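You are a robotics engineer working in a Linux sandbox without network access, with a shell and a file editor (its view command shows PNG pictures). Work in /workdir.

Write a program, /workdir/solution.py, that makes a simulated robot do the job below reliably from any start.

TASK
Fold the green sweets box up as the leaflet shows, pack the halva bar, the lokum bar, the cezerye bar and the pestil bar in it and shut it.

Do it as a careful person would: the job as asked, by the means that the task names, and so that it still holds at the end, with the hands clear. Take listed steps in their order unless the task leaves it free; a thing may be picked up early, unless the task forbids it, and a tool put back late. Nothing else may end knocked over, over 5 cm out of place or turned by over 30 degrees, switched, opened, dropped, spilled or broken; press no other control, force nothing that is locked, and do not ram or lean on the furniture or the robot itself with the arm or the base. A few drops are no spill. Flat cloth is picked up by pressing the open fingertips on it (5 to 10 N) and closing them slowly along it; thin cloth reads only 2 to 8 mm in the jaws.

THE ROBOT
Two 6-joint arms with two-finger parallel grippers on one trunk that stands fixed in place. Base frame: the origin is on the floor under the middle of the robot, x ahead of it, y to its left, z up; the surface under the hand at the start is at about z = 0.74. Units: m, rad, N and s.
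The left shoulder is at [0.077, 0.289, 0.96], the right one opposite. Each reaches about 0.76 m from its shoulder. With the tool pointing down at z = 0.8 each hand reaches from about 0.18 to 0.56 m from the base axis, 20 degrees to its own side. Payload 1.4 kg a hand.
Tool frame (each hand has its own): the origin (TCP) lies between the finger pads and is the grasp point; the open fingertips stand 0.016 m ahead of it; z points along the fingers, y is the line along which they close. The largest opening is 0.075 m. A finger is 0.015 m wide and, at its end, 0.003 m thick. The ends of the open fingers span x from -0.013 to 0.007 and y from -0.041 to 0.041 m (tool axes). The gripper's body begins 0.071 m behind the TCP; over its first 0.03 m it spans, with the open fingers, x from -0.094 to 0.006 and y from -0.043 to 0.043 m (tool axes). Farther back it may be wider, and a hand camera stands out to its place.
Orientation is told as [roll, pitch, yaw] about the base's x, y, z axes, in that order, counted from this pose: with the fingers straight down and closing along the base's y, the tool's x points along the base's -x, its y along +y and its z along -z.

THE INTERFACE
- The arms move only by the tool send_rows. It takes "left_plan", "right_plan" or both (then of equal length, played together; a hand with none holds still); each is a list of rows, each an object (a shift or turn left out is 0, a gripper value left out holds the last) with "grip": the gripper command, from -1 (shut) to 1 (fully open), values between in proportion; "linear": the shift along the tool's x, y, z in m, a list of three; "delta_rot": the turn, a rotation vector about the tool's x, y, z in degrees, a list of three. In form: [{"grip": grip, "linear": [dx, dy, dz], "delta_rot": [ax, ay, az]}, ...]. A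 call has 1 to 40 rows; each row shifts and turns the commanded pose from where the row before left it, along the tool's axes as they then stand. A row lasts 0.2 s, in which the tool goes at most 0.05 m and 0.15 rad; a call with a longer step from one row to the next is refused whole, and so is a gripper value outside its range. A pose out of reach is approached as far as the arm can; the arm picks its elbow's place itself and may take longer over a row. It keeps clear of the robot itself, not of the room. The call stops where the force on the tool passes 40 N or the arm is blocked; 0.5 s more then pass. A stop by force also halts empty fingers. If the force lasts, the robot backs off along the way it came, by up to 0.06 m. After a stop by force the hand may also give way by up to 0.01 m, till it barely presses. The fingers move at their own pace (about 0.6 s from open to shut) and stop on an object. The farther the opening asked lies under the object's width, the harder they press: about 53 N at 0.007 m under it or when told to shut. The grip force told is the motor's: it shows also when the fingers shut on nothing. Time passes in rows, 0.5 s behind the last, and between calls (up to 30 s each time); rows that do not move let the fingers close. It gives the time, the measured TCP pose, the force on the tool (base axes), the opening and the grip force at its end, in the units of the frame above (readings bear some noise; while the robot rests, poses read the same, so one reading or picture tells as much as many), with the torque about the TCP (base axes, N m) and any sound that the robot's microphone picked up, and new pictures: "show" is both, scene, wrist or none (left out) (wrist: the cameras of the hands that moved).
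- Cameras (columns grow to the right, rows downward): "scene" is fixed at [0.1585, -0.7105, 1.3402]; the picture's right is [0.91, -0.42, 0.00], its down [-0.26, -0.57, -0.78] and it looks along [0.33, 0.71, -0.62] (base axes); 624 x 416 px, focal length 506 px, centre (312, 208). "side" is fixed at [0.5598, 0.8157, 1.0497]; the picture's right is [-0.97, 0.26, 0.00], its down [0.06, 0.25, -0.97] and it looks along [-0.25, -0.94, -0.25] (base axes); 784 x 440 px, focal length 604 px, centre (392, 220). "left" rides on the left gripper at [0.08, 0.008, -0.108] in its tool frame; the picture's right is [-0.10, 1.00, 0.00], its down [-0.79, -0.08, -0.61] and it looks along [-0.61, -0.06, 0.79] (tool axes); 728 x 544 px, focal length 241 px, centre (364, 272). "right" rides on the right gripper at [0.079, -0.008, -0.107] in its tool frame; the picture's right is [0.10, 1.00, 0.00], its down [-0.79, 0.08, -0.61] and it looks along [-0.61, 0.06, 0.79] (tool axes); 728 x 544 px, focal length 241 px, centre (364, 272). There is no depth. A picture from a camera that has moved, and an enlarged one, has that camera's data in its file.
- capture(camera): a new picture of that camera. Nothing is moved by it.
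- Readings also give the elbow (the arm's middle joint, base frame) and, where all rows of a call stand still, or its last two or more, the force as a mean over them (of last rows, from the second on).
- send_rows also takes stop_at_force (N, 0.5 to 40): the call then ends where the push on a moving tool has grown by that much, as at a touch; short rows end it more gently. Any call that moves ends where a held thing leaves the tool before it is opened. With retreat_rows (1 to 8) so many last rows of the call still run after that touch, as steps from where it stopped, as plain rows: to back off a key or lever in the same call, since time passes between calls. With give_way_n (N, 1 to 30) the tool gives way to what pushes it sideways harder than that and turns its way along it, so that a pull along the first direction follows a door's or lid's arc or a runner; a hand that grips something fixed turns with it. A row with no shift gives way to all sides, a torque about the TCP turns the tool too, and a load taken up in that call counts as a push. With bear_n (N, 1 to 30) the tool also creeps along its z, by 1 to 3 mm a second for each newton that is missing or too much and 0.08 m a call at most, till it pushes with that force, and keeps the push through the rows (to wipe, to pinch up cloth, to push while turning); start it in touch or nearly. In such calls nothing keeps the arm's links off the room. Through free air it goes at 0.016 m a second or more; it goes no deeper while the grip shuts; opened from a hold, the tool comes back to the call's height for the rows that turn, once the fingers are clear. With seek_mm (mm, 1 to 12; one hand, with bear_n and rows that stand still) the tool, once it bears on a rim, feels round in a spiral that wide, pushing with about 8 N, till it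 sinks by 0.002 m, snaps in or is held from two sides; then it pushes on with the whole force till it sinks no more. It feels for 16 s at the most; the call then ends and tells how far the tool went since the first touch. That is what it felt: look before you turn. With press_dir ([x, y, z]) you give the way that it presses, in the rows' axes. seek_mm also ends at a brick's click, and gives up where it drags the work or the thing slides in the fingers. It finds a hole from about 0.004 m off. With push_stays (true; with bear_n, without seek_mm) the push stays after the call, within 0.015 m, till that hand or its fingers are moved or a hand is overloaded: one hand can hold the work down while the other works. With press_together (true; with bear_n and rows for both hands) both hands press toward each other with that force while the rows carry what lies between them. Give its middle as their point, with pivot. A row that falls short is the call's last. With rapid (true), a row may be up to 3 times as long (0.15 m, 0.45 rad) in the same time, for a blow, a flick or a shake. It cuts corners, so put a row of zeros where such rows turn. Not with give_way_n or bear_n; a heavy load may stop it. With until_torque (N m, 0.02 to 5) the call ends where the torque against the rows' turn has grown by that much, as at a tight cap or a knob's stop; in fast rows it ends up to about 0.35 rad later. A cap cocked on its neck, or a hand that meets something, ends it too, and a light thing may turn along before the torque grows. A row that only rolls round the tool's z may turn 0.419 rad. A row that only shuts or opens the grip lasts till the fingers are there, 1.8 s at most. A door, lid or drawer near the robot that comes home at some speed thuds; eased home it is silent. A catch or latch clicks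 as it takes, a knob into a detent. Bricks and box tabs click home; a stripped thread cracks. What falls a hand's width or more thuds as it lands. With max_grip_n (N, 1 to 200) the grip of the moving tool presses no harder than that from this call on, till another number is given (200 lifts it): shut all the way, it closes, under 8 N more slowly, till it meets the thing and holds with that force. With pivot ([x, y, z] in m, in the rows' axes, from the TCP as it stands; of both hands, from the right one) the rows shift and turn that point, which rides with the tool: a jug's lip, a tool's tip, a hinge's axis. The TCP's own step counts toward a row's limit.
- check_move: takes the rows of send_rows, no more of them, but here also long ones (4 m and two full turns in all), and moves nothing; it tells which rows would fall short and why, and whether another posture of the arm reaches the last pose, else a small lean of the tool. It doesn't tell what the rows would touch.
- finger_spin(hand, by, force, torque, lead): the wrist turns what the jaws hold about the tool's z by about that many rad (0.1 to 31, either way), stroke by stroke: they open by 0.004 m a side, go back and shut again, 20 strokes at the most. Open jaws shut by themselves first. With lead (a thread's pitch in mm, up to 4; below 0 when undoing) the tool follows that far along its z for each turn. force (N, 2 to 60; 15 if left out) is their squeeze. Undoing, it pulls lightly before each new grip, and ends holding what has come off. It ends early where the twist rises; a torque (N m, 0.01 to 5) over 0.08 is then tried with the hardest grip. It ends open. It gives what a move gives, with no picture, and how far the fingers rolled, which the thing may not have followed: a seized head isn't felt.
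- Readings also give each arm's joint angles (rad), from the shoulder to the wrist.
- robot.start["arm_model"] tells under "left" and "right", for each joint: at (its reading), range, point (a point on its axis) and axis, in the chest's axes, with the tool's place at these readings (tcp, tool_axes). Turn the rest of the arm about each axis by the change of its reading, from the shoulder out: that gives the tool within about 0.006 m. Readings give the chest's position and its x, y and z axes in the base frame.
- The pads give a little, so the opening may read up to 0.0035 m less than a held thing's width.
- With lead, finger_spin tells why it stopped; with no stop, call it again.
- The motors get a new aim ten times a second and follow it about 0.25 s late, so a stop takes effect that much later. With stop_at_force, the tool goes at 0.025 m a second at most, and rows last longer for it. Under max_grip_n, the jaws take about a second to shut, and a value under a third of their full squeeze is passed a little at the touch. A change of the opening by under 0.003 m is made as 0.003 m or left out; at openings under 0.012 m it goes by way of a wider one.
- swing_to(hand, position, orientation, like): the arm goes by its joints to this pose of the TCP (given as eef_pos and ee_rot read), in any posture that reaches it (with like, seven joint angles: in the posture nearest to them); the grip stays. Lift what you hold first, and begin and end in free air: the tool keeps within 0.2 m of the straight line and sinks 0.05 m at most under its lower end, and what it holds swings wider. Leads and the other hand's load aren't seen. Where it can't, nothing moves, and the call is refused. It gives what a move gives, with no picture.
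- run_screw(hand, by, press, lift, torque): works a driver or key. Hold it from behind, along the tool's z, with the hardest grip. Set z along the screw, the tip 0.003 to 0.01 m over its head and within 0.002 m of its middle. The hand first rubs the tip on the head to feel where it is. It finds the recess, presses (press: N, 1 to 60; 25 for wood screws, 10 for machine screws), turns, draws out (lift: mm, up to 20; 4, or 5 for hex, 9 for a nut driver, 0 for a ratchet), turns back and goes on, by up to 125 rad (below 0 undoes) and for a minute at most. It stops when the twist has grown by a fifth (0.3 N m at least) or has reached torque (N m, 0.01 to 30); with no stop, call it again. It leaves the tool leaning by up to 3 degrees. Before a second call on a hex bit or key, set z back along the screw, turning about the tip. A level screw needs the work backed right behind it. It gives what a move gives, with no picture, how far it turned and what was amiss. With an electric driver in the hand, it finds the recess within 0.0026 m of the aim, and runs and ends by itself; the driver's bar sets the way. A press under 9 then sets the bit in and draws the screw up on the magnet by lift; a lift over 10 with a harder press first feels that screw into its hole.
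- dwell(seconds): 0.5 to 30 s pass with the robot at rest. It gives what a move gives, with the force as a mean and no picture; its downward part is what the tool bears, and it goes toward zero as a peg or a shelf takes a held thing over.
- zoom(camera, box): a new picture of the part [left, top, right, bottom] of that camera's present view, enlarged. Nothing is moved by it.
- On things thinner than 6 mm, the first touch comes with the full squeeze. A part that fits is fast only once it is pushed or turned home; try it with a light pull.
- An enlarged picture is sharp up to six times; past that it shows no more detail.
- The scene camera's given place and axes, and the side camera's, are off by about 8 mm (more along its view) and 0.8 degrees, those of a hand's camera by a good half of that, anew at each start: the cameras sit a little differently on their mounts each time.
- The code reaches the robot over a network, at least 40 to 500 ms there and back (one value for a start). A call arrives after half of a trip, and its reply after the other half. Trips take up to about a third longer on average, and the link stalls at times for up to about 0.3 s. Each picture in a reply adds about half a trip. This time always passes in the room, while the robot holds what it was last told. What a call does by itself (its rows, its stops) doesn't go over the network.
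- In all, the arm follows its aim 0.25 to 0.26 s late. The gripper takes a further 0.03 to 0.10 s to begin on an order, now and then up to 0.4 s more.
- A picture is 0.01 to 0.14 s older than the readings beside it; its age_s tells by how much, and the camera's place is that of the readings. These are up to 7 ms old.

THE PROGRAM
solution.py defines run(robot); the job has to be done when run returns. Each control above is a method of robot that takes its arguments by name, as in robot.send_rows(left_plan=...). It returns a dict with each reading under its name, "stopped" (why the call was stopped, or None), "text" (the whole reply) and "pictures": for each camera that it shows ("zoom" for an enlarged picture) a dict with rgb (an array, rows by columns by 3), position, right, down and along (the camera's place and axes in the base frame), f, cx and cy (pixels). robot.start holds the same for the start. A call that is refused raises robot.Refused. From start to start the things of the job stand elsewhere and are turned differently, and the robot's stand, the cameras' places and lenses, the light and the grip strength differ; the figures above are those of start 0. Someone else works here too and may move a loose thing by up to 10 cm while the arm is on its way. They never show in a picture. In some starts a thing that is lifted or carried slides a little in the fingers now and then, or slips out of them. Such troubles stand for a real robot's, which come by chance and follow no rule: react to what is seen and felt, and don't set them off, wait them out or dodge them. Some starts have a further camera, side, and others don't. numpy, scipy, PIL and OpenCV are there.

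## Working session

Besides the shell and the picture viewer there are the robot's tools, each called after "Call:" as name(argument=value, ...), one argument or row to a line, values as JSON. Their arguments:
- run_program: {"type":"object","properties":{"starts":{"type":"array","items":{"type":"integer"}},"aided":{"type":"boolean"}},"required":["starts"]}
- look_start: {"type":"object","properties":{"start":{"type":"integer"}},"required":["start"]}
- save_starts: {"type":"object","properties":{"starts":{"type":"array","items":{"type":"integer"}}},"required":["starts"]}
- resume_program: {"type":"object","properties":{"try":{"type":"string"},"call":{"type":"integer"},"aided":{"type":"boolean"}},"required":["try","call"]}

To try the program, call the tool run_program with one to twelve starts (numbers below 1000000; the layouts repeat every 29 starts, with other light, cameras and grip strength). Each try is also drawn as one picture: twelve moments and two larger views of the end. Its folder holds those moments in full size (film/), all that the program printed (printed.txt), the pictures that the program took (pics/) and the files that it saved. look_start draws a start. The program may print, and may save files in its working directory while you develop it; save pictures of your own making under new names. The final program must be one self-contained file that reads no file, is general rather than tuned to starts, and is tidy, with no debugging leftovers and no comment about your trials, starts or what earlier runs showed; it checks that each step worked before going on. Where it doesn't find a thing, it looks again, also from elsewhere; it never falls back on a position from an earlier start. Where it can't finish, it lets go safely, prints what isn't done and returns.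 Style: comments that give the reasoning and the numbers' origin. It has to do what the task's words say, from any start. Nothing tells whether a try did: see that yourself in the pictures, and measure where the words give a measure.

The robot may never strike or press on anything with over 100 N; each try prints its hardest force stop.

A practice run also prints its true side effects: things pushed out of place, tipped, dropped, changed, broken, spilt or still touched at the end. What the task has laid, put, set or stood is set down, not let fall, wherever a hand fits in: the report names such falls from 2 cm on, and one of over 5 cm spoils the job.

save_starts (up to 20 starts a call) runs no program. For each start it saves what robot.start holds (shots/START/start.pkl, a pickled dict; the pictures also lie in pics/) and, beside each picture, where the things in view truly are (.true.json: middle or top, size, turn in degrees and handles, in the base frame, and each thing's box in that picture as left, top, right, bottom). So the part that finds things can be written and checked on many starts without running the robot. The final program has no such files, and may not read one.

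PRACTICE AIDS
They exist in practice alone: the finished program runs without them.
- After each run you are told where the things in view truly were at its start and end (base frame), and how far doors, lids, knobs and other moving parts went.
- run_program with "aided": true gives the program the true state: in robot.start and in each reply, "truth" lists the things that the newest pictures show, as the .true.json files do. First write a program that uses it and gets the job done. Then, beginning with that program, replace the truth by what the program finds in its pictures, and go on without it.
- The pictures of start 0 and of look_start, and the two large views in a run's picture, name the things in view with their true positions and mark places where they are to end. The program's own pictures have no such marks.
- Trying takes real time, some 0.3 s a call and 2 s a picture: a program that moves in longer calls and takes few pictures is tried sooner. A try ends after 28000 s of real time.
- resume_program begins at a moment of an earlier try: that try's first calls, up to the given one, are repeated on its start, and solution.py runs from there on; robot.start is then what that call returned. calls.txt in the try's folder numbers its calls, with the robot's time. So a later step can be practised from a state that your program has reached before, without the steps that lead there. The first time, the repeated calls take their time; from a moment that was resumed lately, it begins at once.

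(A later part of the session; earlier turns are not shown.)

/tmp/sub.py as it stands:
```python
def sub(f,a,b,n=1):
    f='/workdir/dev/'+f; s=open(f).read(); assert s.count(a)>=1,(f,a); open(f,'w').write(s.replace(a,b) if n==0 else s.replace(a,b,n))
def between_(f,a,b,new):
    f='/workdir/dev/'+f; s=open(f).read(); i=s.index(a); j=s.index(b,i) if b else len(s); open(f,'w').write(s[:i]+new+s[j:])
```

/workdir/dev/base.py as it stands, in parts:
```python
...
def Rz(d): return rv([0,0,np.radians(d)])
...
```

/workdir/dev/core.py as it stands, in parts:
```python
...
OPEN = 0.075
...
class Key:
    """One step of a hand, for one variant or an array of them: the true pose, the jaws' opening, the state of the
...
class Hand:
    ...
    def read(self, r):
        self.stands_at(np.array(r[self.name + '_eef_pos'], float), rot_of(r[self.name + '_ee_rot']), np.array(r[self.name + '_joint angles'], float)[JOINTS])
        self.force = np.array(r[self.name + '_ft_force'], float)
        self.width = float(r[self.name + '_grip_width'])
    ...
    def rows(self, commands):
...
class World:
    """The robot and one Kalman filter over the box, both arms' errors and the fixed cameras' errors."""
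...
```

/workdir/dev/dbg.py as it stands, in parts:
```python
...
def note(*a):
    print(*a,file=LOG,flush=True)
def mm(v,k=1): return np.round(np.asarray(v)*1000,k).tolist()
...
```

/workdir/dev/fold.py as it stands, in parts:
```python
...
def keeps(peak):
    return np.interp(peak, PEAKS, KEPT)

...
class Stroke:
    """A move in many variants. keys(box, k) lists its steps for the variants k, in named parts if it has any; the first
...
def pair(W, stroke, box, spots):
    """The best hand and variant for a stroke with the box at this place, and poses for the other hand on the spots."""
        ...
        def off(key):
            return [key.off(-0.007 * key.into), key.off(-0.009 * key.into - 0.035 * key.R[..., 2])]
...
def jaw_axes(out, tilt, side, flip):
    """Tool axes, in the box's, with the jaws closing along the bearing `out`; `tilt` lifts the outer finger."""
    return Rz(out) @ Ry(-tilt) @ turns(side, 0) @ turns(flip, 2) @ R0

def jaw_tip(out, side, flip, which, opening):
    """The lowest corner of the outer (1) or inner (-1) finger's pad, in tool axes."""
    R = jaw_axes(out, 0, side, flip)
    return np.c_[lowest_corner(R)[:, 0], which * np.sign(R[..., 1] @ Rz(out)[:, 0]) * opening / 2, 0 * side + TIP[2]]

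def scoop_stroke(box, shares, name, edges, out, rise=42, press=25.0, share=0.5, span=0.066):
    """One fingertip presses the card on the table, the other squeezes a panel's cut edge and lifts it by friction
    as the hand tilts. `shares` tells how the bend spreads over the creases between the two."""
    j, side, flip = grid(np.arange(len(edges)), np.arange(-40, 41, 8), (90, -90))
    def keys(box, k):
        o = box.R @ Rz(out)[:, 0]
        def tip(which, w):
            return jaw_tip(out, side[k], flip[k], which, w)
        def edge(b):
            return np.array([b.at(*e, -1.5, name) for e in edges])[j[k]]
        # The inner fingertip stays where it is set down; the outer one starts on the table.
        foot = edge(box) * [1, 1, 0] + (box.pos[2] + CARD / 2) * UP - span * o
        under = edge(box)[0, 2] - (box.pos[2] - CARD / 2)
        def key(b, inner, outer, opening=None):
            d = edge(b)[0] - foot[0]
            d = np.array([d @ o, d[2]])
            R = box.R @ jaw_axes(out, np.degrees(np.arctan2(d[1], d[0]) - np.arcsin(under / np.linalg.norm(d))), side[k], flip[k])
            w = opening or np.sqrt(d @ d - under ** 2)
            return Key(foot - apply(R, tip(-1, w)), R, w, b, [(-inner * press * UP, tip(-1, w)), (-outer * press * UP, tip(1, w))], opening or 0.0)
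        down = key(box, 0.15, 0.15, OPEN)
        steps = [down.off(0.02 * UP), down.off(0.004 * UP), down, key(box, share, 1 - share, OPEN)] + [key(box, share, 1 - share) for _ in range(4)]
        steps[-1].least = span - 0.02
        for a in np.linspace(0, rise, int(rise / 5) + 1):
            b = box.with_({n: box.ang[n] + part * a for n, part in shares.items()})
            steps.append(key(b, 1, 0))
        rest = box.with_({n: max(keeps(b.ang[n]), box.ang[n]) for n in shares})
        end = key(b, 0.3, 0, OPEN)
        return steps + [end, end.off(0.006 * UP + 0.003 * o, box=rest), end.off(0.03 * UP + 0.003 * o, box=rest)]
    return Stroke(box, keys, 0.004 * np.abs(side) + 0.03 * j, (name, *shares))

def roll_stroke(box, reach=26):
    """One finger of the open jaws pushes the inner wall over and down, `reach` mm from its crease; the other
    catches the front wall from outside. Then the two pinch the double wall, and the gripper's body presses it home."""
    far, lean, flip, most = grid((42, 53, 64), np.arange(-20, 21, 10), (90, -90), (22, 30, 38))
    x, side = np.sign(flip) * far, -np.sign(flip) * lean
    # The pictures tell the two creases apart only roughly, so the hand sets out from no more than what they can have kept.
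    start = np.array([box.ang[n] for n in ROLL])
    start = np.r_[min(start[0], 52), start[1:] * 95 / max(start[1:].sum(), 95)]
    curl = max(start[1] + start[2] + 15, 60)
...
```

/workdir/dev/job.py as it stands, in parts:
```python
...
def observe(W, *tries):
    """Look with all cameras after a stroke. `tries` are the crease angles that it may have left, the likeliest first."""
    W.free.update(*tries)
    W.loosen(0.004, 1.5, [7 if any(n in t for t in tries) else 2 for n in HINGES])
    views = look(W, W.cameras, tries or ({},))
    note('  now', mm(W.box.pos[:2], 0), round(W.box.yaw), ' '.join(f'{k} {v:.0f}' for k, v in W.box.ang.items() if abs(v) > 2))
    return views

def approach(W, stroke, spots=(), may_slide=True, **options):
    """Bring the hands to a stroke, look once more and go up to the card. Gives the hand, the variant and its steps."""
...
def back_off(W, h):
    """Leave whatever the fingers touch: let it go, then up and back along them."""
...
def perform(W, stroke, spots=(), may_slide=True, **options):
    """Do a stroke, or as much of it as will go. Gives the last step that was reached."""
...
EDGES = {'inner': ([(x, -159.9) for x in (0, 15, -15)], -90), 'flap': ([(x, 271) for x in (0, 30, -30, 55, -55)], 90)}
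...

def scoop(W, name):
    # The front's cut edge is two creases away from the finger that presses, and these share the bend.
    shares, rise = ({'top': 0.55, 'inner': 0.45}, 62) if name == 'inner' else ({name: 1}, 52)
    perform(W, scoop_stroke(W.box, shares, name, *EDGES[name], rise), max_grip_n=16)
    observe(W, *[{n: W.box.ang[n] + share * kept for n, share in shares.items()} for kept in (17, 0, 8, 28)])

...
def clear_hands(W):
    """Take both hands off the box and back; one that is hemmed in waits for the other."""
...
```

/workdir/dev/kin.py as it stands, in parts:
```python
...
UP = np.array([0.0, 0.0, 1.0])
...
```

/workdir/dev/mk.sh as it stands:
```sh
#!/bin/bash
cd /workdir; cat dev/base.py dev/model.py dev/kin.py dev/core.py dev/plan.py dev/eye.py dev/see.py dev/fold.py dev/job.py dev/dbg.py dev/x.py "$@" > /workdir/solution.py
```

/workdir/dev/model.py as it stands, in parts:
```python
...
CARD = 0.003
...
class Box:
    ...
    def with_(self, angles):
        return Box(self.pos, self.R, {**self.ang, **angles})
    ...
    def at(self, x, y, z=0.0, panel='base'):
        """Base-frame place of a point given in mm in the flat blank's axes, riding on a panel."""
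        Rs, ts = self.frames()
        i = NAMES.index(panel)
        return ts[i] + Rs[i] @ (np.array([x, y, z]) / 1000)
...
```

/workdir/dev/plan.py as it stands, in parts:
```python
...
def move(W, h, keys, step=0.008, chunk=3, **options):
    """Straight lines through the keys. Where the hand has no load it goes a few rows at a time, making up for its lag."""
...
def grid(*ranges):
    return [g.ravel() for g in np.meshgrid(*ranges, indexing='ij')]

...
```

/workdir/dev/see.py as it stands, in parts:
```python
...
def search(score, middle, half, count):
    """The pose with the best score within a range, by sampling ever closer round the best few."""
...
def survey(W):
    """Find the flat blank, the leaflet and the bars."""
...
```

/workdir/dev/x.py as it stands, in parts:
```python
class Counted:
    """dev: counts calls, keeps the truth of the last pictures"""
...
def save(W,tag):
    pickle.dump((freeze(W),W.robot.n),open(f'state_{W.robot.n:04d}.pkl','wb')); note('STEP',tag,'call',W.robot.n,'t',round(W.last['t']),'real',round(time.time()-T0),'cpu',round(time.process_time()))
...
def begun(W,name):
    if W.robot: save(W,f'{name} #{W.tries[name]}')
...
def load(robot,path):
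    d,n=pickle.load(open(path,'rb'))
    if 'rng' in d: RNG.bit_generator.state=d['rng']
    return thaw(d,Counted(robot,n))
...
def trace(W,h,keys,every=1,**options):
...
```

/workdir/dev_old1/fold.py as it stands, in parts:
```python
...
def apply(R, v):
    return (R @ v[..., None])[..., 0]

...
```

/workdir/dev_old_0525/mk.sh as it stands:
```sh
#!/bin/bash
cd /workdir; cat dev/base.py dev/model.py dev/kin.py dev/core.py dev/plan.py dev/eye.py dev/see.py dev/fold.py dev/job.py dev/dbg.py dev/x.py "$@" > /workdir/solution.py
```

```bash
cd /workdir; cat > dev/sc2.py <<'E'
import sys,pickle,numpy as np,re,glob
TIP=np.array([0,0,0.016]); rows=[]
OUT={'side+':(1,0,0),'wing+':(1,0,0),'side-':(-1,0,0),'wing-':(-1,0,0),'flap':(0,1,0),'inner':(0,-1,0)}
EDGE={'side':141.5,'wing':129.1,'flap':271,'inne':159.9}
for d in sorted(glob.glob('/workdir/runs/'+sys.argv[1])):
    f=open(d+'/trace.pkl','rb'); R=[]
    while True:
        try: R.append(pickle.load(f))
        except EOFError: break
    log=open(d+'/log.txt').read()
    st=[(m[0],int(m[1]),m[2]) for m in re.findall(r'STEP (.*) call (\d+).*\n(?:PARAM (.*))?',log)]
    for (nm,a,par),(_,b,_) in zip(st,st[1:]):
        if 'edge' not in nm: continue
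        name=nm.split()[0]; S=[r for r in R if a<r['n']<=b]
        A=lambda q: (q['true'][2].get(name,np.nan)+(q['true'][2].get('top',np.nan) if name=='inner' else 0)) if q['true'] else np.nan
        J=[(j,h) for j,r in enumerate(S) for h,H in r['hands'].items() if H['push'][2]<-20 and H['width']>0.03]
        if not J: continue
        h=J[0][1]; L=[]
        for j,_ in J:
            r=S[j]; H=r['hands'][h]; p,Q=H['pose']; bp,bR=r['box']; o=bR@np.array(OUT[name]); s=np.sign(Q[:,1]@o)
            if r['true']: bp=r['true'][0]
            t=[(p+Q@(TIP+[0,k*s*H['width']/2,0])-bp) for k in(-1,1)]
            L.append((A(r),H['width']*1000,H['grip'],np.degrees(np.arcsin(s*Q[2,1])),t[0]@o*1000-EDGE[name[:4]],t[1]@o*1000-EDGE[name[:4]],t[0][2]*1000,t[1][2]*1000,(bp-S[J[0][0]]['true'][0])@o*1000 if S[J[0][0]]['true'] else 0))
        L=np.array(L); lean=np.degrees(np.arcsin(Q[2,0]))
        rad=np.degrees(np.arccos(abs(o[:2]@(p[:2]-[0.06,0.3 if h=='left' else -0.3]))/np.linalg.norm(p[:2]-[0.06,0.3 if h=='left' else -0.3])))
        rows.append((par,np.nanmax(L[:,0]) if not np.isnan(L[:,0]).all() else -1,d[-2:],name,h[0],lean,rad,L))
for r in sorted(rows,key=lambda r:r[:2]):
    L=r[-1]; print(r[0],'|',r[2],r[3],r[4],f'max {r[1]:.0f} lean {r[5]:.0f} rad {r[6]:.0f} w {L[0,1]:.0f} {L[1,1]:.0f} {L[2,1]:.0f} .. {L[-1,1]:.0f} g {L[1,2]:.0f} tilt {L[1,3]:.1f} {L[2,3]:.1f}..{L[-1,3]:.0f} a',*[f'{a:.0f}' for a in L[1:,0]])
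    if len(sys.argv)>2 and re.search(sys.argv[2],f'{r[2]} {r[3]}'):
        for k,t in enumerate('a w g tilt in out zin zout slid'.split()): print('     ',t.ljust(5),*[f'{x:5.1f}' for x in L[:,k]])
E
python3 dev/sc2.py '094*'
```

```text
25 10 0.5 | 51 side+ l max 0 lean 15 rad 88 w 75 73 71 .. 41 g 6 tilt -1.5 -1.0..3 a 0 0 0 0
25 10 0.5 | 48 wing- l max 0 lean 1 rad 76 w 74 70 70 .. 34 g 12 tilt -3.4 -3.2..4 a 0 0 0 0 0
25 10 0.5 | 31 flap l max 1 lean -7 rad 88 w 75 73 73 .. 37 g 6 tilt -2.1 -2.0..4 a 0 0 0 1 1
25 10 0.5 | 38 wing+ r max 6 lean -7 rad 41 w 74 65 66 .. 35 g 6 tilt -1.5 -0.6..6 a 0 1 6 1 1
25 10 0.5 | 48 side- r max 22 lean -1 rad 6 w 74 64 64 .. 41 g 14 tilt -0.3 0.5..16 a 1 2 7 12 17 22 7
25 10 0.5 | 46 inner l max 31 lean -14 rad 36 w 74 66 64 .. 43 g 14 tilt -1.8 -1.2..22 a 1 1 6 11 16 22 27 31 2
25 10 0.5 | 38 side+ r max 42 lean 0 rad 10 w 75 63 63 .. 58 g 11 tilt -1.8 -0.8..27 a 0 1 6 11 16 22 27 32 38 42
25 10 0.5 | 51 wing- l max 44 lean -14 rad 68 w 75 68 62 .. 50 g 7 tilt -1.9 -1.6..27 a 0 0 4 9 14 20 24 29 34 38 43 44
25 10 0.5 | 36 inner r max 48 lean 0 rad 80 w 75 65 65 .. 45 g 7 tilt -2.3 -2.1..43 a 0 0 5 11 15 20 26 31 36 41 45 48 48 48
25 10 0.5 | 43 inner r max 48 lean -10 rad 53 w 74 64 61 .. 44 g 6 tilt -1.5 -1.1..43 a 0 0 5 10 15 19 24 28 32 36 36 40 44 48
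25 10 0.5 | 52 inner l max 49 lean -5 rad 64 w 75 65 63 .. 44 g 5 tilt -1.5 -1.1..43 a 0 0 5 11 15 20 25 30 34 37 37 41 45 49
25 16 0.5 | 52 wing- r max 14 lean -25 rad 18 w 74 61 61 .. 60 g 14 tilt -3.1 -2.2..5 a 0 0 4 8 14
25 16 0.5 | 46 side+ l max 24 lean -16 rad 40 w 75 61 61 .. 44 g 10 tilt -2.3 -1.7..20 a 0 0 5 9 13 18 24 24
25 16 0.5 | 52 side- l max 27 lean -1 rad 35 w 75 65 65 .. 40 g 15 tilt -2.6 -2.1..18 a 1 1 6 12 17 22 27 10
25 16 0.5 | 38 flap r max 32 lean -8 rad 50 w 75 63 63 .. 33 g 13 tilt -2.6 -2.0..27 a 0 0 4 10 14 20 24 26 27 27 30 32
25 16 0.5 | 48 wing+ l max 34 lean -15 rad 50 w 75 63 63 .. 33 g 15 tilt -2.7 -2.3..28 a 0 0 5 10 15 21 26 31 34 32 31 33
25 16 0.5 | 48 side+ r max 36 lean 10 rad 10 w 75 65 65 .. 41 g 16 tilt -2.6 -1.9..33 a 0 0 6 10 16 21 26 30 28 30 33 36
25 16 0.5 | 36 wing- l max 38 lean 1 rad 64 w 74 65 65 .. 34 g 14 tilt -2.1 -1.9..30 a 0 0 4 10 15 21 27 33 38 38 32 33
25 16 0.5 | 36 side- r max 39 lean -1 rad 13 w 75 62 62 .. 40 g 15 tilt -0.8 -0.2..36 a 1 1 6 11 16 21 26 29 28 32 35 39
25 16 0.5 | 43 side- r max 39 lean -12 rad 62 w 75 63 63 .. 41 g 15 tilt -1.6 -1.3..36 a 0 0 5 10 16 21 25 26 29 32 36 39
25 16 0.5 | 51 wing+ l max 44 lean -7 rad 90 w 75 66 66 .. 44 g 13 tilt -2.0 -1.7..29 a 0 0 4 9 14 20 26 33 37 41 43 44
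25 16 0.5 | 31 inner r max 50 lean 1 rad 44 w 74 63 63 .. 44 g 15 tilt -1.9 -1.5..43 a 0 1 5 10 16 21 25 30 34 37 37 41 45 50
28 12 0.65 | 38 wing- r max 11 lean -21 rad 26 w 74 64 64 .. 46 g 11 tilt -2.4 -1.9..6 a 0 0 6 11 0
28 12 0.65 | 31 wing+ r max 13 lean -29 rad 63 w 74 64 64 .. 32 g 12 tilt -2.0 -1.8..11 a 0 0 3 8 13 0 0
28 12 0.65 | 36 flap r max 13 lean -16 rad 50 w 74 61 61 .. 42 g 11 tilt -2.0 -1.8..8 a 0 0 3 9 13 0
28 12 0.65 | 52 flap r max 13 lean -6 rad 72 w 75 65 65 .. 50 g 12 tilt -1.9 -1.8..8 a 0 0 3 8 13 0
28 12 0.65 | 38 side- r max 35 lean -0 rad 6 w 74 62 62 .. 44 g 14 tilt -2.7 -2.2..25 a 1 1 6 10 15 20 25 30 35 14
28 12 0.65 | 43 flap l max 40 lean -7 rad 85 w 75 72 67 .. 40 g 7 tilt -1.7 -1.7..23 a 0 0 3 7 14 19 24 31 36 40 16
28 12 0.65 | 31 side+ r max 48 lean -1 rad 50 w 75 64 64 .. 53 g 15 tilt -2.8 -2.3..33 a 0 0 5 10 15 20 25 30 35 39 44 48
28 12 0.65 | 51 side- l max 49 lean 1 rad 56 w 74 64 64 .. 54 g 14 tilt -2.5 -2.2..33 a 0 0 6 11 16 21 26 31 35 40 45 49
28 12 0.65 | 46 flap l max 52 lean 2 rad 80 w 75 67 65 .. 57 g 7 tilt -1.6 -1.5..27 a 0 0 4 9 15 20 25 31 37 42 46 52
28 12 0.65 | 48 inner r max 56 lean 0 rad 79 w 74 66 66 .. 54 g 14 tilt -2.1 -1.9..41 a 0 0 5 10 15 21 26 30 36 41 45 49 53 56
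28 8 0.65 | 51 flap r max 4 lean -8 rad 87 w 75 73 73 .. 32 g 8 tilt -1.8 -1.8..6 a 0 0 0 4 0 0
28 8 0.65 | 46 wing+ l max 11 lean -9 rad 14 w 74 63 63 .. 45 g 7 tilt -1.8 -1.3..5 a 1 2 6 11 0
28 8 0.65 | 43 wing- r max 11 lean -37 rad 69 w 75 65 65 .. 30 g 10 tilt -0.6 -0.2..11 a 0 0 6 11 0 0
28 8 0.65 | 52 side+ l max 12 lean 8 rad 60 w 75 69 66 .. 46 g 5 tilt -1.1 -1.0..11 a 0 0 2 7 12 0
28 8 0.65 | 31 wing- r max 14 lean -22 rad 80 w 75 73 67 .. 34 g 7 tilt -1.7 -1.6..11 a 0 0 3 8 14 0 0
28 8 0.65 | 36 wing+ l max 14 lean -22 rad 44 w 74 64 64 .. 38 g 6 tilt -2.1 -1.9..9 a 0 0 4 10 14 0
28 8 0.65 | 43 side+ r max 18 lean -24 rad 40 w 74 63 60 .. 55 g 14 tilt -2.2 -1.9..11 a 0 1 5 9 14 18
28 8 0.65 | 36 side+ r max 21 lean -2 rad 7 w 74 61 61 .. 41 g 12 tilt -2.3 -1.6..14 a 0 1 6 11 16 21 6
28 8 0.65 | 48 flap r max 23 lean -8 rad 54 w 75 66 64 .. 50 g 6 tilt -2.1 -1.8..14 a 0 0 3 8 14 18 23 7
28 8 0.65 | 52 wing+ l max 44 lean -12 rad 70 w 75 69 66 .. 46 g 5 tilt -1.3 -1.1..30 a 0 0 3 9 14 19 24 29 34 38 42 44
28 8 0.65 | 38 inner r max 47 lean 6 rad 78 w 74 69 66 .. 45 g 7 tilt -1.7 -1.3..43 a 0 0 6 11 16 20 25 30 34 37 41 44 44 47
28 8 0.65 | 31 side- r max 48 lean 6 rad 79 w 75 73 69 .. 51 g 6 tilt -1.3 -1.2..35 a 0 0 3 9 14 20 26 30 35 40 44 48
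```

```bash
cd /workdir; python3 dev/sc2.py '094*' '52 wing-|46 side\+|52 side-|38 flap|36 side-|36 flap|43 side\+' | grep -A9 -E '52 wing-|46 side\+|52 side-|38 flap|36 side-|36 flap|43 side\+' | grep -v '^--'; grep -h STOP runs/094*/log.txt | cut -c1-90 | sort | uniq -c
```

```text
25 16 0.5 | 52 wing- r max 14 lean -25 rad 18 w 74 61 61 .. 60 g 14 tilt -3.1 -2.2..5 a 0 0 4 8 14
      a       0.1   0.2   0.2   4.0   8.5  13.7
      w      74.4  61.0  60.8  60.8  60.6  60.3
      g       0.0  14.3  12.9  13.2  11.4  10.5
      tilt   -3.7  -3.1  -2.2  -0.3   2.1   5.0
      in    -77.3 -73.6 -70.2 -73.0 -74.5 -76.3
      out    -3.0 -12.7  -9.5 -12.2 -14.0 -16.2
      zin    -2.9  -1.9  -1.1  -1.5  -1.0  -0.9
      zout   -7.7  -5.1  -3.5  -1.8   1.2   4.4
      slid    0.0   2.9   2.9   2.9   2.9   2.9
25 16 0.5 | 46 side+ l max 24 lean -16 rad 40 w 75 61 61 .. 44 g 10 tilt -2.3 -1.7..20 a 0 0 5 9 13 18 24 24
      a       0.0   0.0   0.1   4.6   9.0  13.4  17.9  23.6  24.2
      w      74.6  60.9  60.9  60.9  60.2  59.8  59.5  58.0  43.5
      g       0.0   9.9  10.5   9.5  14.2  12.2  10.3  10.7   5.6
      tilt   -3.1  -2.3  -1.7   1.3   4.3   7.4  10.5  14.6  19.8
      in    -67.3 -63.3 -61.4 -63.6 -63.6 -64.6 -65.8 -66.4 -52.5
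      out     7.2  -2.5  -0.5  -2.7  -3.6  -5.3  -7.3 -10.3 -11.6
      zin     0.1  -1.0   0.0   0.0   0.3   0.7   0.9   0.9   2.0
      zout   -3.9  -3.4  -1.8   1.4   4.9   8.4  11.8  15.4  16.8
      slid    0.0   2.0   2.0   2.0   2.0   2.0   2.0   2.0   1.0
25 16 0.5 | 52 side- l max 27 lean -1 rad 35 w 75 65 65 .. 40 g 15 tilt -2.6 -2.1..18 a 1 1 6 12 17 22 27 10
      a       0.1   0.7   0.9   6.1  11.9  16.6  22.3  26.6   9.8
      w      74.7  65.1  65.1  64.9  64.5  64.2  63.4  63.1  40.3
      g       0.2  15.2  14.6  14.1  11.6   9.7  13.3  10.4   0.0
      tilt   -2.9  -2.6  -2.1   1.4   5.2   8.3  12.1  15.1  18.3
      in    -67.2 -69.1 -67.1 -66.8 -67.2 -67.6 -67.7 -68.5 -63.4
      out     7.4  -4.1  -2.1  -1.9  -3.0  -4.0  -5.7  -7.6 -25.1
      zin    -0.5   0.4   0.8   1.0   1.1   0.9   1.1   0.9   1.3
      zout   -4.2  -2.5  -1.6   2.6   7.0  10.2  14.4  17.3  14.0
      slid    0.0   3.1   3.1   3.1   3.1   3.1   3.1   3.1   3.1
25 16 0.5 | 38 flap r max 32 lean -8 rad 50 w 75 63 63 .. 33 g 13 tilt -2.6 -2.0..27 a 0 0 4 10 14 20 24 26 27 27 30 32
      a       0.0   0.3   0.3   4.3   9.7  14.4  20.2  24.4  25.9  26.9  26.9  29.5  31.8
      w      74.6  62.7  62.7  62.7  62.3  62.0  61.4  55.0  47.1  39.6  33.9  33.2  33.2
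      g       0.1  12.7  13.1  13.4  15.8  13.2  14.7   9.4   8.2   7.1  10.1  12.2  13.1
      tilt   -3.2  -2.6  -2.0   0.3   3.3   5.9   8.9  12.7  15.8  19.1  22.5  25.1  27.4
      in    -66.0 -65.1 -62.6 -61.7 -61.6 -62.6 -63.6 -57.7 -51.0 -44.3 -39.4 -39.5 -39.9
      out     8.4  -2.5   0.0   1.0   0.6  -1.0  -3.0  -4.0  -5.7  -6.9  -8.0  -9.4 -10.5
      zin    -0.2  -0.2   0.7   0.3   0.5   0.3  -0.2   0.5  -0.1   0.7  -0.2  -0.3  -0.3
      zout   -4.3  -3.1  -1.6   0.6   4.1   6.7   9.3  12.7  12.7  13.6  12.7  13.8  15.0
      slid    0.0   4.2   4.2   4.2   4.2   4.2   4.2   4.2   4.2   4.2   4.2   4.2   2.0
25 16 0.5 | 36 side- r max 39 lean -1 rad 13 w 75 62 62 .. 40 g 15 tilt -0.8 -0.2..36 a 1 1 6 11 16 21 26 29 28 32 35 39
      a       0.0   1.1   1.3   5.9  11.0  16.2  21.3  25.9  28.9  28.2  31.7  35.0  38.8
      w      74.7  61.7  61.7  61.6  61.2  61.0  60.2  59.9  51.7  43.1  41.0  40.5  40.5
      g       0.1  15.2  15.8  14.6  12.8  10.9  15.5  12.1   7.8   4.7  15.1  11.9  12.7
      tilt   -1.5  -0.8  -0.2   3.0   6.2   9.5  12.8  16.2  20.9  25.2  29.1  32.3  36.1
      in    -65.5 -65.9 -63.4 -64.2 -65.8 -67.6 -68.7 -69.3 -61.7 -52.4 -51.5 -51.4 -51.9
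      out     9.1  -4.2  -1.7  -2.6  -5.0  -7.5 -10.0 -11.8 -13.4 -13.4 -15.6 -17.2 -19.2
      zin    -1.6  -1.9  -2.3  -2.2  -0.9  -0.5   0.6   0.2   0.5   0.5   0.4   0.8   0.6
      zout   -3.5  -2.8  -2.5   1.1   5.6   9.6  13.9  16.9  18.9  18.8  20.4  22.5  24.5
      slid    0.0   2.0   2.0   2.0   2.0   2.0   2.0   2.0   2.0   1.0   1.0   1.0   1.0
28 12 0.65 | 36 flap r max 13 lean -16 rad 50 w 74 61 61 .. 42 g 11 tilt -2.0 -1.8..8 a 0 0 3 9 13 0
      a       0.0   0.1   0.2   3.4   8.6  12.7   0.1
      w      74.5  61.2  61.2  61.0  60.8  60.4  42.2
      g       0.0  11.0  11.6  10.4   9.6   7.9   0.0
      tilt   -3.3  -2.0  -1.8   0.2   3.2   6.1   8.4
      in    -70.4 -66.7 -65.6 -64.9 -64.5 -64.7 -63.2
      out     3.9  -5.5  -4.4  -3.9  -3.8  -4.6 -21.4
      zin    -2.4   1.2   1.6   1.1   1.3   1.4   2.6
      zout   -6.7  -1.0  -0.2   1.3   4.7   7.8   8.8
      slid    0.0   3.9   3.9   3.9   3.9   3.9   3.9
28 8 0.65 | 43 side+ r max 18 lean -24 rad 40 w 74 63 60 .. 55 g 14 tilt -2.2 -1.9..11 a 0 1 5 9 14 18
      a       0.0   0.2   0.6   4.7   9.4  13.6  17.9
      w      74.4  62.8  60.3  57.3  55.6  55.4  55.0
      g       0.1  13.8  13.5  12.2  11.7  10.3   8.4
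      tilt   -3.1  -2.2  -1.9   1.1   4.6   7.6  11.4
      in    -70.3 -67.2 -63.7 -61.6 -61.5 -63.0 -63.8
      out     4.0  -4.4  -3.5  -4.3  -6.1  -8.1  -9.9
      zin    -7.1  -2.1  -2.1  -1.4  -1.1  -1.2  -0.7
      zout  -11.1  -4.5  -4.1  -0.3   3.3   6.2  10.1
      slid    0.0   4.1   4.1   4.1   4.1   4.1   4.1
```

```bash
cd /workdir; cat > /tmp/fr.py <<'E'
import sys,pickle,numpy as np,glob
out={}
for d in sorted(glob.glob('/workdir/runs/'+sys.argv[1])):
    f=open(d+'/trace.pkl','rb'); R=[]
    while True:
        try: R.append(pickle.load(f))
        except EOFError: break
    run=[]
    for r in R:
        H=[H for H in r['hands'].values() if H['push'][2]<-20]
        if H: run.append((round(-H[0]['push'][2]),np.linalg.norm(H[0]['force']),H[0]['force'][2]))
        elif run:
            run=np.array(run); out.setdefault(run[0,0],[]).append(f'{d[-2:]}:{run[0,1]:.0f}/{run[:,1].max():.0f}/{run[:6,2].min():.0f}'); run=[]
for k,v in out.items(): print(k,*v)
E
python3 /tmp/fr.py '094*'; grep -n "STIFF" dev/kin.py; sed -n '/def loaded/,/^def /p' dev/kin.py | head -20
```

```text
28.0 31:31/31/26 31:31/31/28 31:29/29/24 31:30/30/28 36:31/31/25 36:30/30/24 36:30/30/25 38:29/29/22 38:32/32/23 38:29/29/22 43:29/29/24 43:31/32/26 43:29/30/26 46:31/31/23 46:30/30/22 48:29/30/23 48:30/30/23 51:33/33/24 51:31/31/26 52:30/30/27 52:29/29/26 52:30/30/28
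25.0 31:30/30/25 31:25/25/19 36:29/29/24 36:30/30/22 36:25/27/25 38:26/26/23 38:26/26/21 38:28/28/23 43:28/28/25 43:26/27/25 46:28/28/22 46:28/28/21 48:28/28/21 48:27/27/24 48:26/26/23 48:28/28/24 51:31/32/18 51:30/30/21 51:29/29/21 52:30/30/22 52:29/29/24 52:26/26/21
39:        return q + apply(self.jac(q)[2].swapaxes(-1, -2), push) / STIFF
70:STIFF = np.array([80., 80., 80., 10., 10., 10.])
    def loaded(self, q, push):
        """The command at which the soft joints, standing at q, exert a force and torque."""
        return q + apply(self.jac(q)[2].swapaxes(-1, -2), push) / STIFF
    def ik(self, p, R):
        """Joint angles for (arrays of) poses in closed form, the room to the nearest joint limit or
        to a stretched elbow (rad, below 0: out of reach), and elbow, wrist hinge and wrist."""
        upper, fore, hand = self.lengths
        wrist = p + R @ self.wrist
        d = wrist - self.foot
        yaw = np.arctan2(d[..., 1], d[..., 0])
        out = np.stack([np.cos(yaw), np.sin(yaw), 0 * yaw], -1)
        across, up = np.cross(UP, out), 0 * out + UP
        def dot(a, b):
            return np.sum(a * b, -1)
        def ray(angle):
            return np.sin(angle)[..., None] * out + np.cos(angle)[..., None] * up
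        x, y, z = R[..., 0], R[..., 1], R[..., 2]
        pitch = np.arctan2(dot(z, out), z[..., 2]) % (2 * np.pi)
        q5 = np.arccos(np.clip(self.side * dot(z, across), -1, 1))
        q6 = np.arctan2(-self.side * dot(y, ray(pitch + np.pi / 2)), dot(x, ray(pitch + np.pi / 2)))
```

```bash
cd /workdir; cat > /tmp/p.py <<'E'
exec(open('/tmp/sub.py').read())
between_('fold.py','def scoop_stroke','def roll_stroke','''SPAN = 0.066      # between the fingertips when they take a flat panel's edge
def scoop_stroke(box, shares, name, edges, out, rise, press=30.0, shove=4.0):
    """One fingertip presses the card on the table, the other squeezes a panel's cut edge and lifts it by friction
    as the hand tilts. `shares` tells how the bend spreads over the creases between the two."""
    j, side, flip = grid(np.arange(len(edges)), np.arange(-40, 41, 8), (90, -90))
    def keys(box, k):
        o, under = box.R @ Rz(out)[:, 0], box.at(*edges[0], -1.5, name)[2] - (box.pos[2] - CARD / 2)
        def tip(which, w):
            return jaw_tip(out, side[k], flip[k], which, w)
        def key(b, inner, outer, w=SPAN, opening=None, ask=None):
            # The outer fingertip starts on the table, and stays as far `under` the edge as it is then.
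            edge = np.array([b.at(*e, -1.5, name) for e in edges])[j[k]]
            high, far = edge[0, 2] - (box.pos[2] + CARD / 2), np.hypot(w, under)
            R = box.R @ jaw_axes(out, np.degrees(np.arcsin(high / far) - np.arcsin(under / far)), side[k], flip[k])
            foot, w = edge - high * UP - np.sqrt(far ** 2 - high ** 2) * o, opening or w
            loads = [(-inner * press * UP, tip(-1, w)), (-outer * press * UP - shove * o * (outer == 0 and not opening), tip(1, w))]
            return Key(foot - apply(R, tip(-1, w)), R, w, b, loads, ask)
        # The edge slips off unless it is squeezed with about all that the inner fingertip's friction allows. So the jaws
        # close on by their least step as it rises, and that fingertip, sliding, keeps the squeeze at this limit.
        lift = []
        for n, a in enumerate(np.arange(1, rise // 4 + 1) * 4):
            b = box.with_({c: box.ang[c] + share * a for c, share in shares.items()})
            lift.append(key(b, 1, 0, SPAN - 0.00035 * a, ask=SPAN - 0.001 - 0.0031 * ((n + 1) // 2)))
        rest = box.with_({c: max(keeps(b.ang[c]), box.ang[c]) for c in shares})
        down, end = key(box, 0.15, 0.15, opening=OPEN), key(b, 0.3, 0, lift[-1].opening, OPEN)
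        return {'near': [down.off(0.02 * UP), down.off(0.004 * UP)],
                'close': [down, key(box, 0.45, 0.4, opening=OPEN)] + [key(box, 0.5, 0.35, ask=0.0) for _ in range(4)] + [key(box, 1, 0, ask=0.0)],
                'lift': lift,
                'leave': [end, end.off(0.006 * UP + 0.003 * o, box=rest), end.off(0.03 * UP + 0.003 * o, box=rest)]}
    return Stroke(box, keys, 0.004 * np.abs(side) + 0.03 * j, (name, *shares))

''')
between_('job.py','    perform(W, scoop_stroke','    observe(W, *[{n: W.box.ang[n] + share','''    stroke = scoop_stroke(W.box, shares, name, *EDGES[name], rise, *PARAM)
    h, i, _ = approach(W, stroke, max_grip_n=16)
    parts, hand = stroke.parts(W.box, i), W.hands[h]
    taken = move(W, h, parts['close']) and hand.width > SPAN - 0.02
    for key in parts['lift']:
        key.ask += hand.width - SPAN
    if not (taken and move(W, h, parts['lift'], max_grip_n=24) and move(W, h, parts['leave'])):
        note('BAIL', mm(hand.width))
        back_off(W, h)
''')
sub('job.py',"def scoop(W, name):","PARAM = []\ndef scoop(W, name):")
E
python3 /tmp/p.py
cat > dev/e59.py <<'E'
def run2(robot):
    W=World(Counted(robot)); survey(W)
    sets=[(31,4),(31,0)]; j=int(abs(W.box.pos[1])*1000)
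    for name in 'side+','side-','inner','flap','wing+','wing-':
        st=scoop_stroke(W.box,{name:1},name,*EDGES[name],52)
        if pair(W,st,W.box,())[0]<0.56: note('skip',name); continue
        W.tries[name+' edge']+=1; begun(W,name+' edge'); j+=1
        PARAM[:]=sets[j%2]; note('PARAM',*PARAM)
        try: scoop(W,name)
        except Trouble as e: note('TROUBLE',e); clear_hands(W)
    save(W,'end')
E
dev/mk.sh dev/e59.py; cat dev/off.py | head -60; cat > /tmp/t.py <<'E'
exec(open('/workdir/dev/off.py').read())
E
```

```text
import os,sys,pickle
os.makedirs('/tmp/off',exist_ok=True); _cwd=os.getcwd(); os.chdir('/tmp/off')
exec(''.join(open('/workdir/dev/'+f).read() for f in('base.py','model.py','kin.py','core.py','plan.py','eye.py','see.py','fold.py','job.py','dbg.py','x.py')))
os.chdir(_cwd)
class Fake:
    def __init__(s,n): s.start=pickle.load(open(f'/workdir/shots/{n}/start.pkl','rb'))
def why(W,h,s,touching=(),mate=None):
    """binding constraints for one key"""
    hand=W.hands[h]; out={}
    depth=np.r_[TIP[2]-hand_balls(s.opening)[:,2],[1]*(3+ARM_BALLS)]; margin=np.clip(0.003+0.1*depth,0,0.012)
    for told in (0,1):
        p,R=hand.told(s.p[None],s.R[None],s.push[None]) if told else (s.p[None],s.R[None])
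        q,room,j=hand.chain.ik(p,R); out['room%d'%told]=float(((room+0.02)/0.05 if told else (room-0.03)/0.2)[0]),int(np.argmin(np.minimum(q-hand.chain.lo,hand.chain.hi-q)))
        c,r=arm_balls(p,R,j,s.opening)
        g=np.where(depth>0.02+told,c[...,2]-r-TABLE-CARD,1)[0]/margin; out['table%d'%told]=g.min(),g.argmin()
        for name,b in (TRUNK if told else {**TRUNK,**W.things,**panel_blocks(s.box or W.box)}).items():
            counts=depth>0.045 if name in touching else depth<1 if name==h else True
            g=np.where(counts,block_gap(c,r,b)-(0.003 if told else -0.004*(name in TRUNK)),1)[0]/margin; out[name+str(told)]=g.min(),g.argmin()
    return ' '.join(f'{k}:{v[0]:.2f}#{v[1]}' for k,v in sorted(out.items(),key=lambda kv:kv[1][0])[:2])
def diag(W,st,n=3):
    keys=st.keys(W.box,np.arange(len(st.cost)))
    for h in HANDS:
        sc=np.array([ease(W,h,s.p,s.R,s.opening,s.box,NOBODY,st.touching,-9,s.push) for s in keys[::2]+keys[-1:]])
        for i in np.argsort(st.cost-sc.min(0))[:n]:
            j=sc[:,i].argmin(); s=(st.steps(W.box,i)[::2]+st.steps(W.box,i)[-1:])[j]
            print(h,i,round(sc[j,i],2),'cost',round(st.cost[i],2),'key',2*j,'z',s.R[:,2].round(2),'x',s.R[:,0].round(2),why(W,h,s,st.touching))

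import json,glob
def shot_truth(n): return sum([json.load(open(f))['things'] for f in glob.glob(f'/workdir/shots/{n}/pics/000_*.true.json')],[])

def offline(W,verbose=True):
    """perfect tracking, no pictures; reports how near the commanded poses come"""
    g=globals(); W.stat=dict(calls=0,rows=0,looks=0,arm=9,trunk=9)
    def play(commands,opening=None,rest=2,**options):
        n=0
        for h,w in (opening or {}).items(): W.hands[h].opening=W.hands[h].width=np.atleast_1d(w)[-1]
        for h in opening or {}:
            if options.get('max_grip_n')==16 and W.hands[h].width==0: W.hands[h].width=0.06
        for h,c in commands.items():
            H=W.hands[h]; n=max(n,len(H.rows(c))); H.q=H.aim.copy()
            P,Q=H.chain.fk(np.array(c)); a,r=arm_balls(P,Q,H.chain.ik(P,Q)[2],H.opening); m=shape_of(W,other(h))
            gap=ball_gap(a,r,m[1],m[2]); tr=min(block_gap(a,r,b).min() for k,b in TRUNK.items() if k!=h)
            if hasattr(W,'out') and (gap.min()<0.002 or tr<0.0): W.out.append(f'NEAR({h[0]},{mm(gap.min(),0)},{mm(tr,0)})')
            if verbose and (gap.min()<0.006 or tr<0.002): print('   NEAR',h,'row',gap.argmin(),'of',len(gap),mm(gap.min()),'trunk',mm(tr))
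            W.stat['arm']=min(W.stat['arm'],gap.min()); W.stat['trunk']=min(W.stat['trunk'],tr)
        W.stat['calls']+=1; W.stat['rows']+=n+rest
        W.last={h+'_grip_force':0 for h in HANDS}; W.last['t']=0
        return True
    W.play=play; W.true=None
    def look(W,cams,*a,**k): W.stat['looks']+=len(cams)
    g['look']=look; g['truth_now']=g['save']=lambda *a,**k:None; g['note']=print if verbose else lambda *a:None
    Hand.learn=lambda s,b:None
    return W
```

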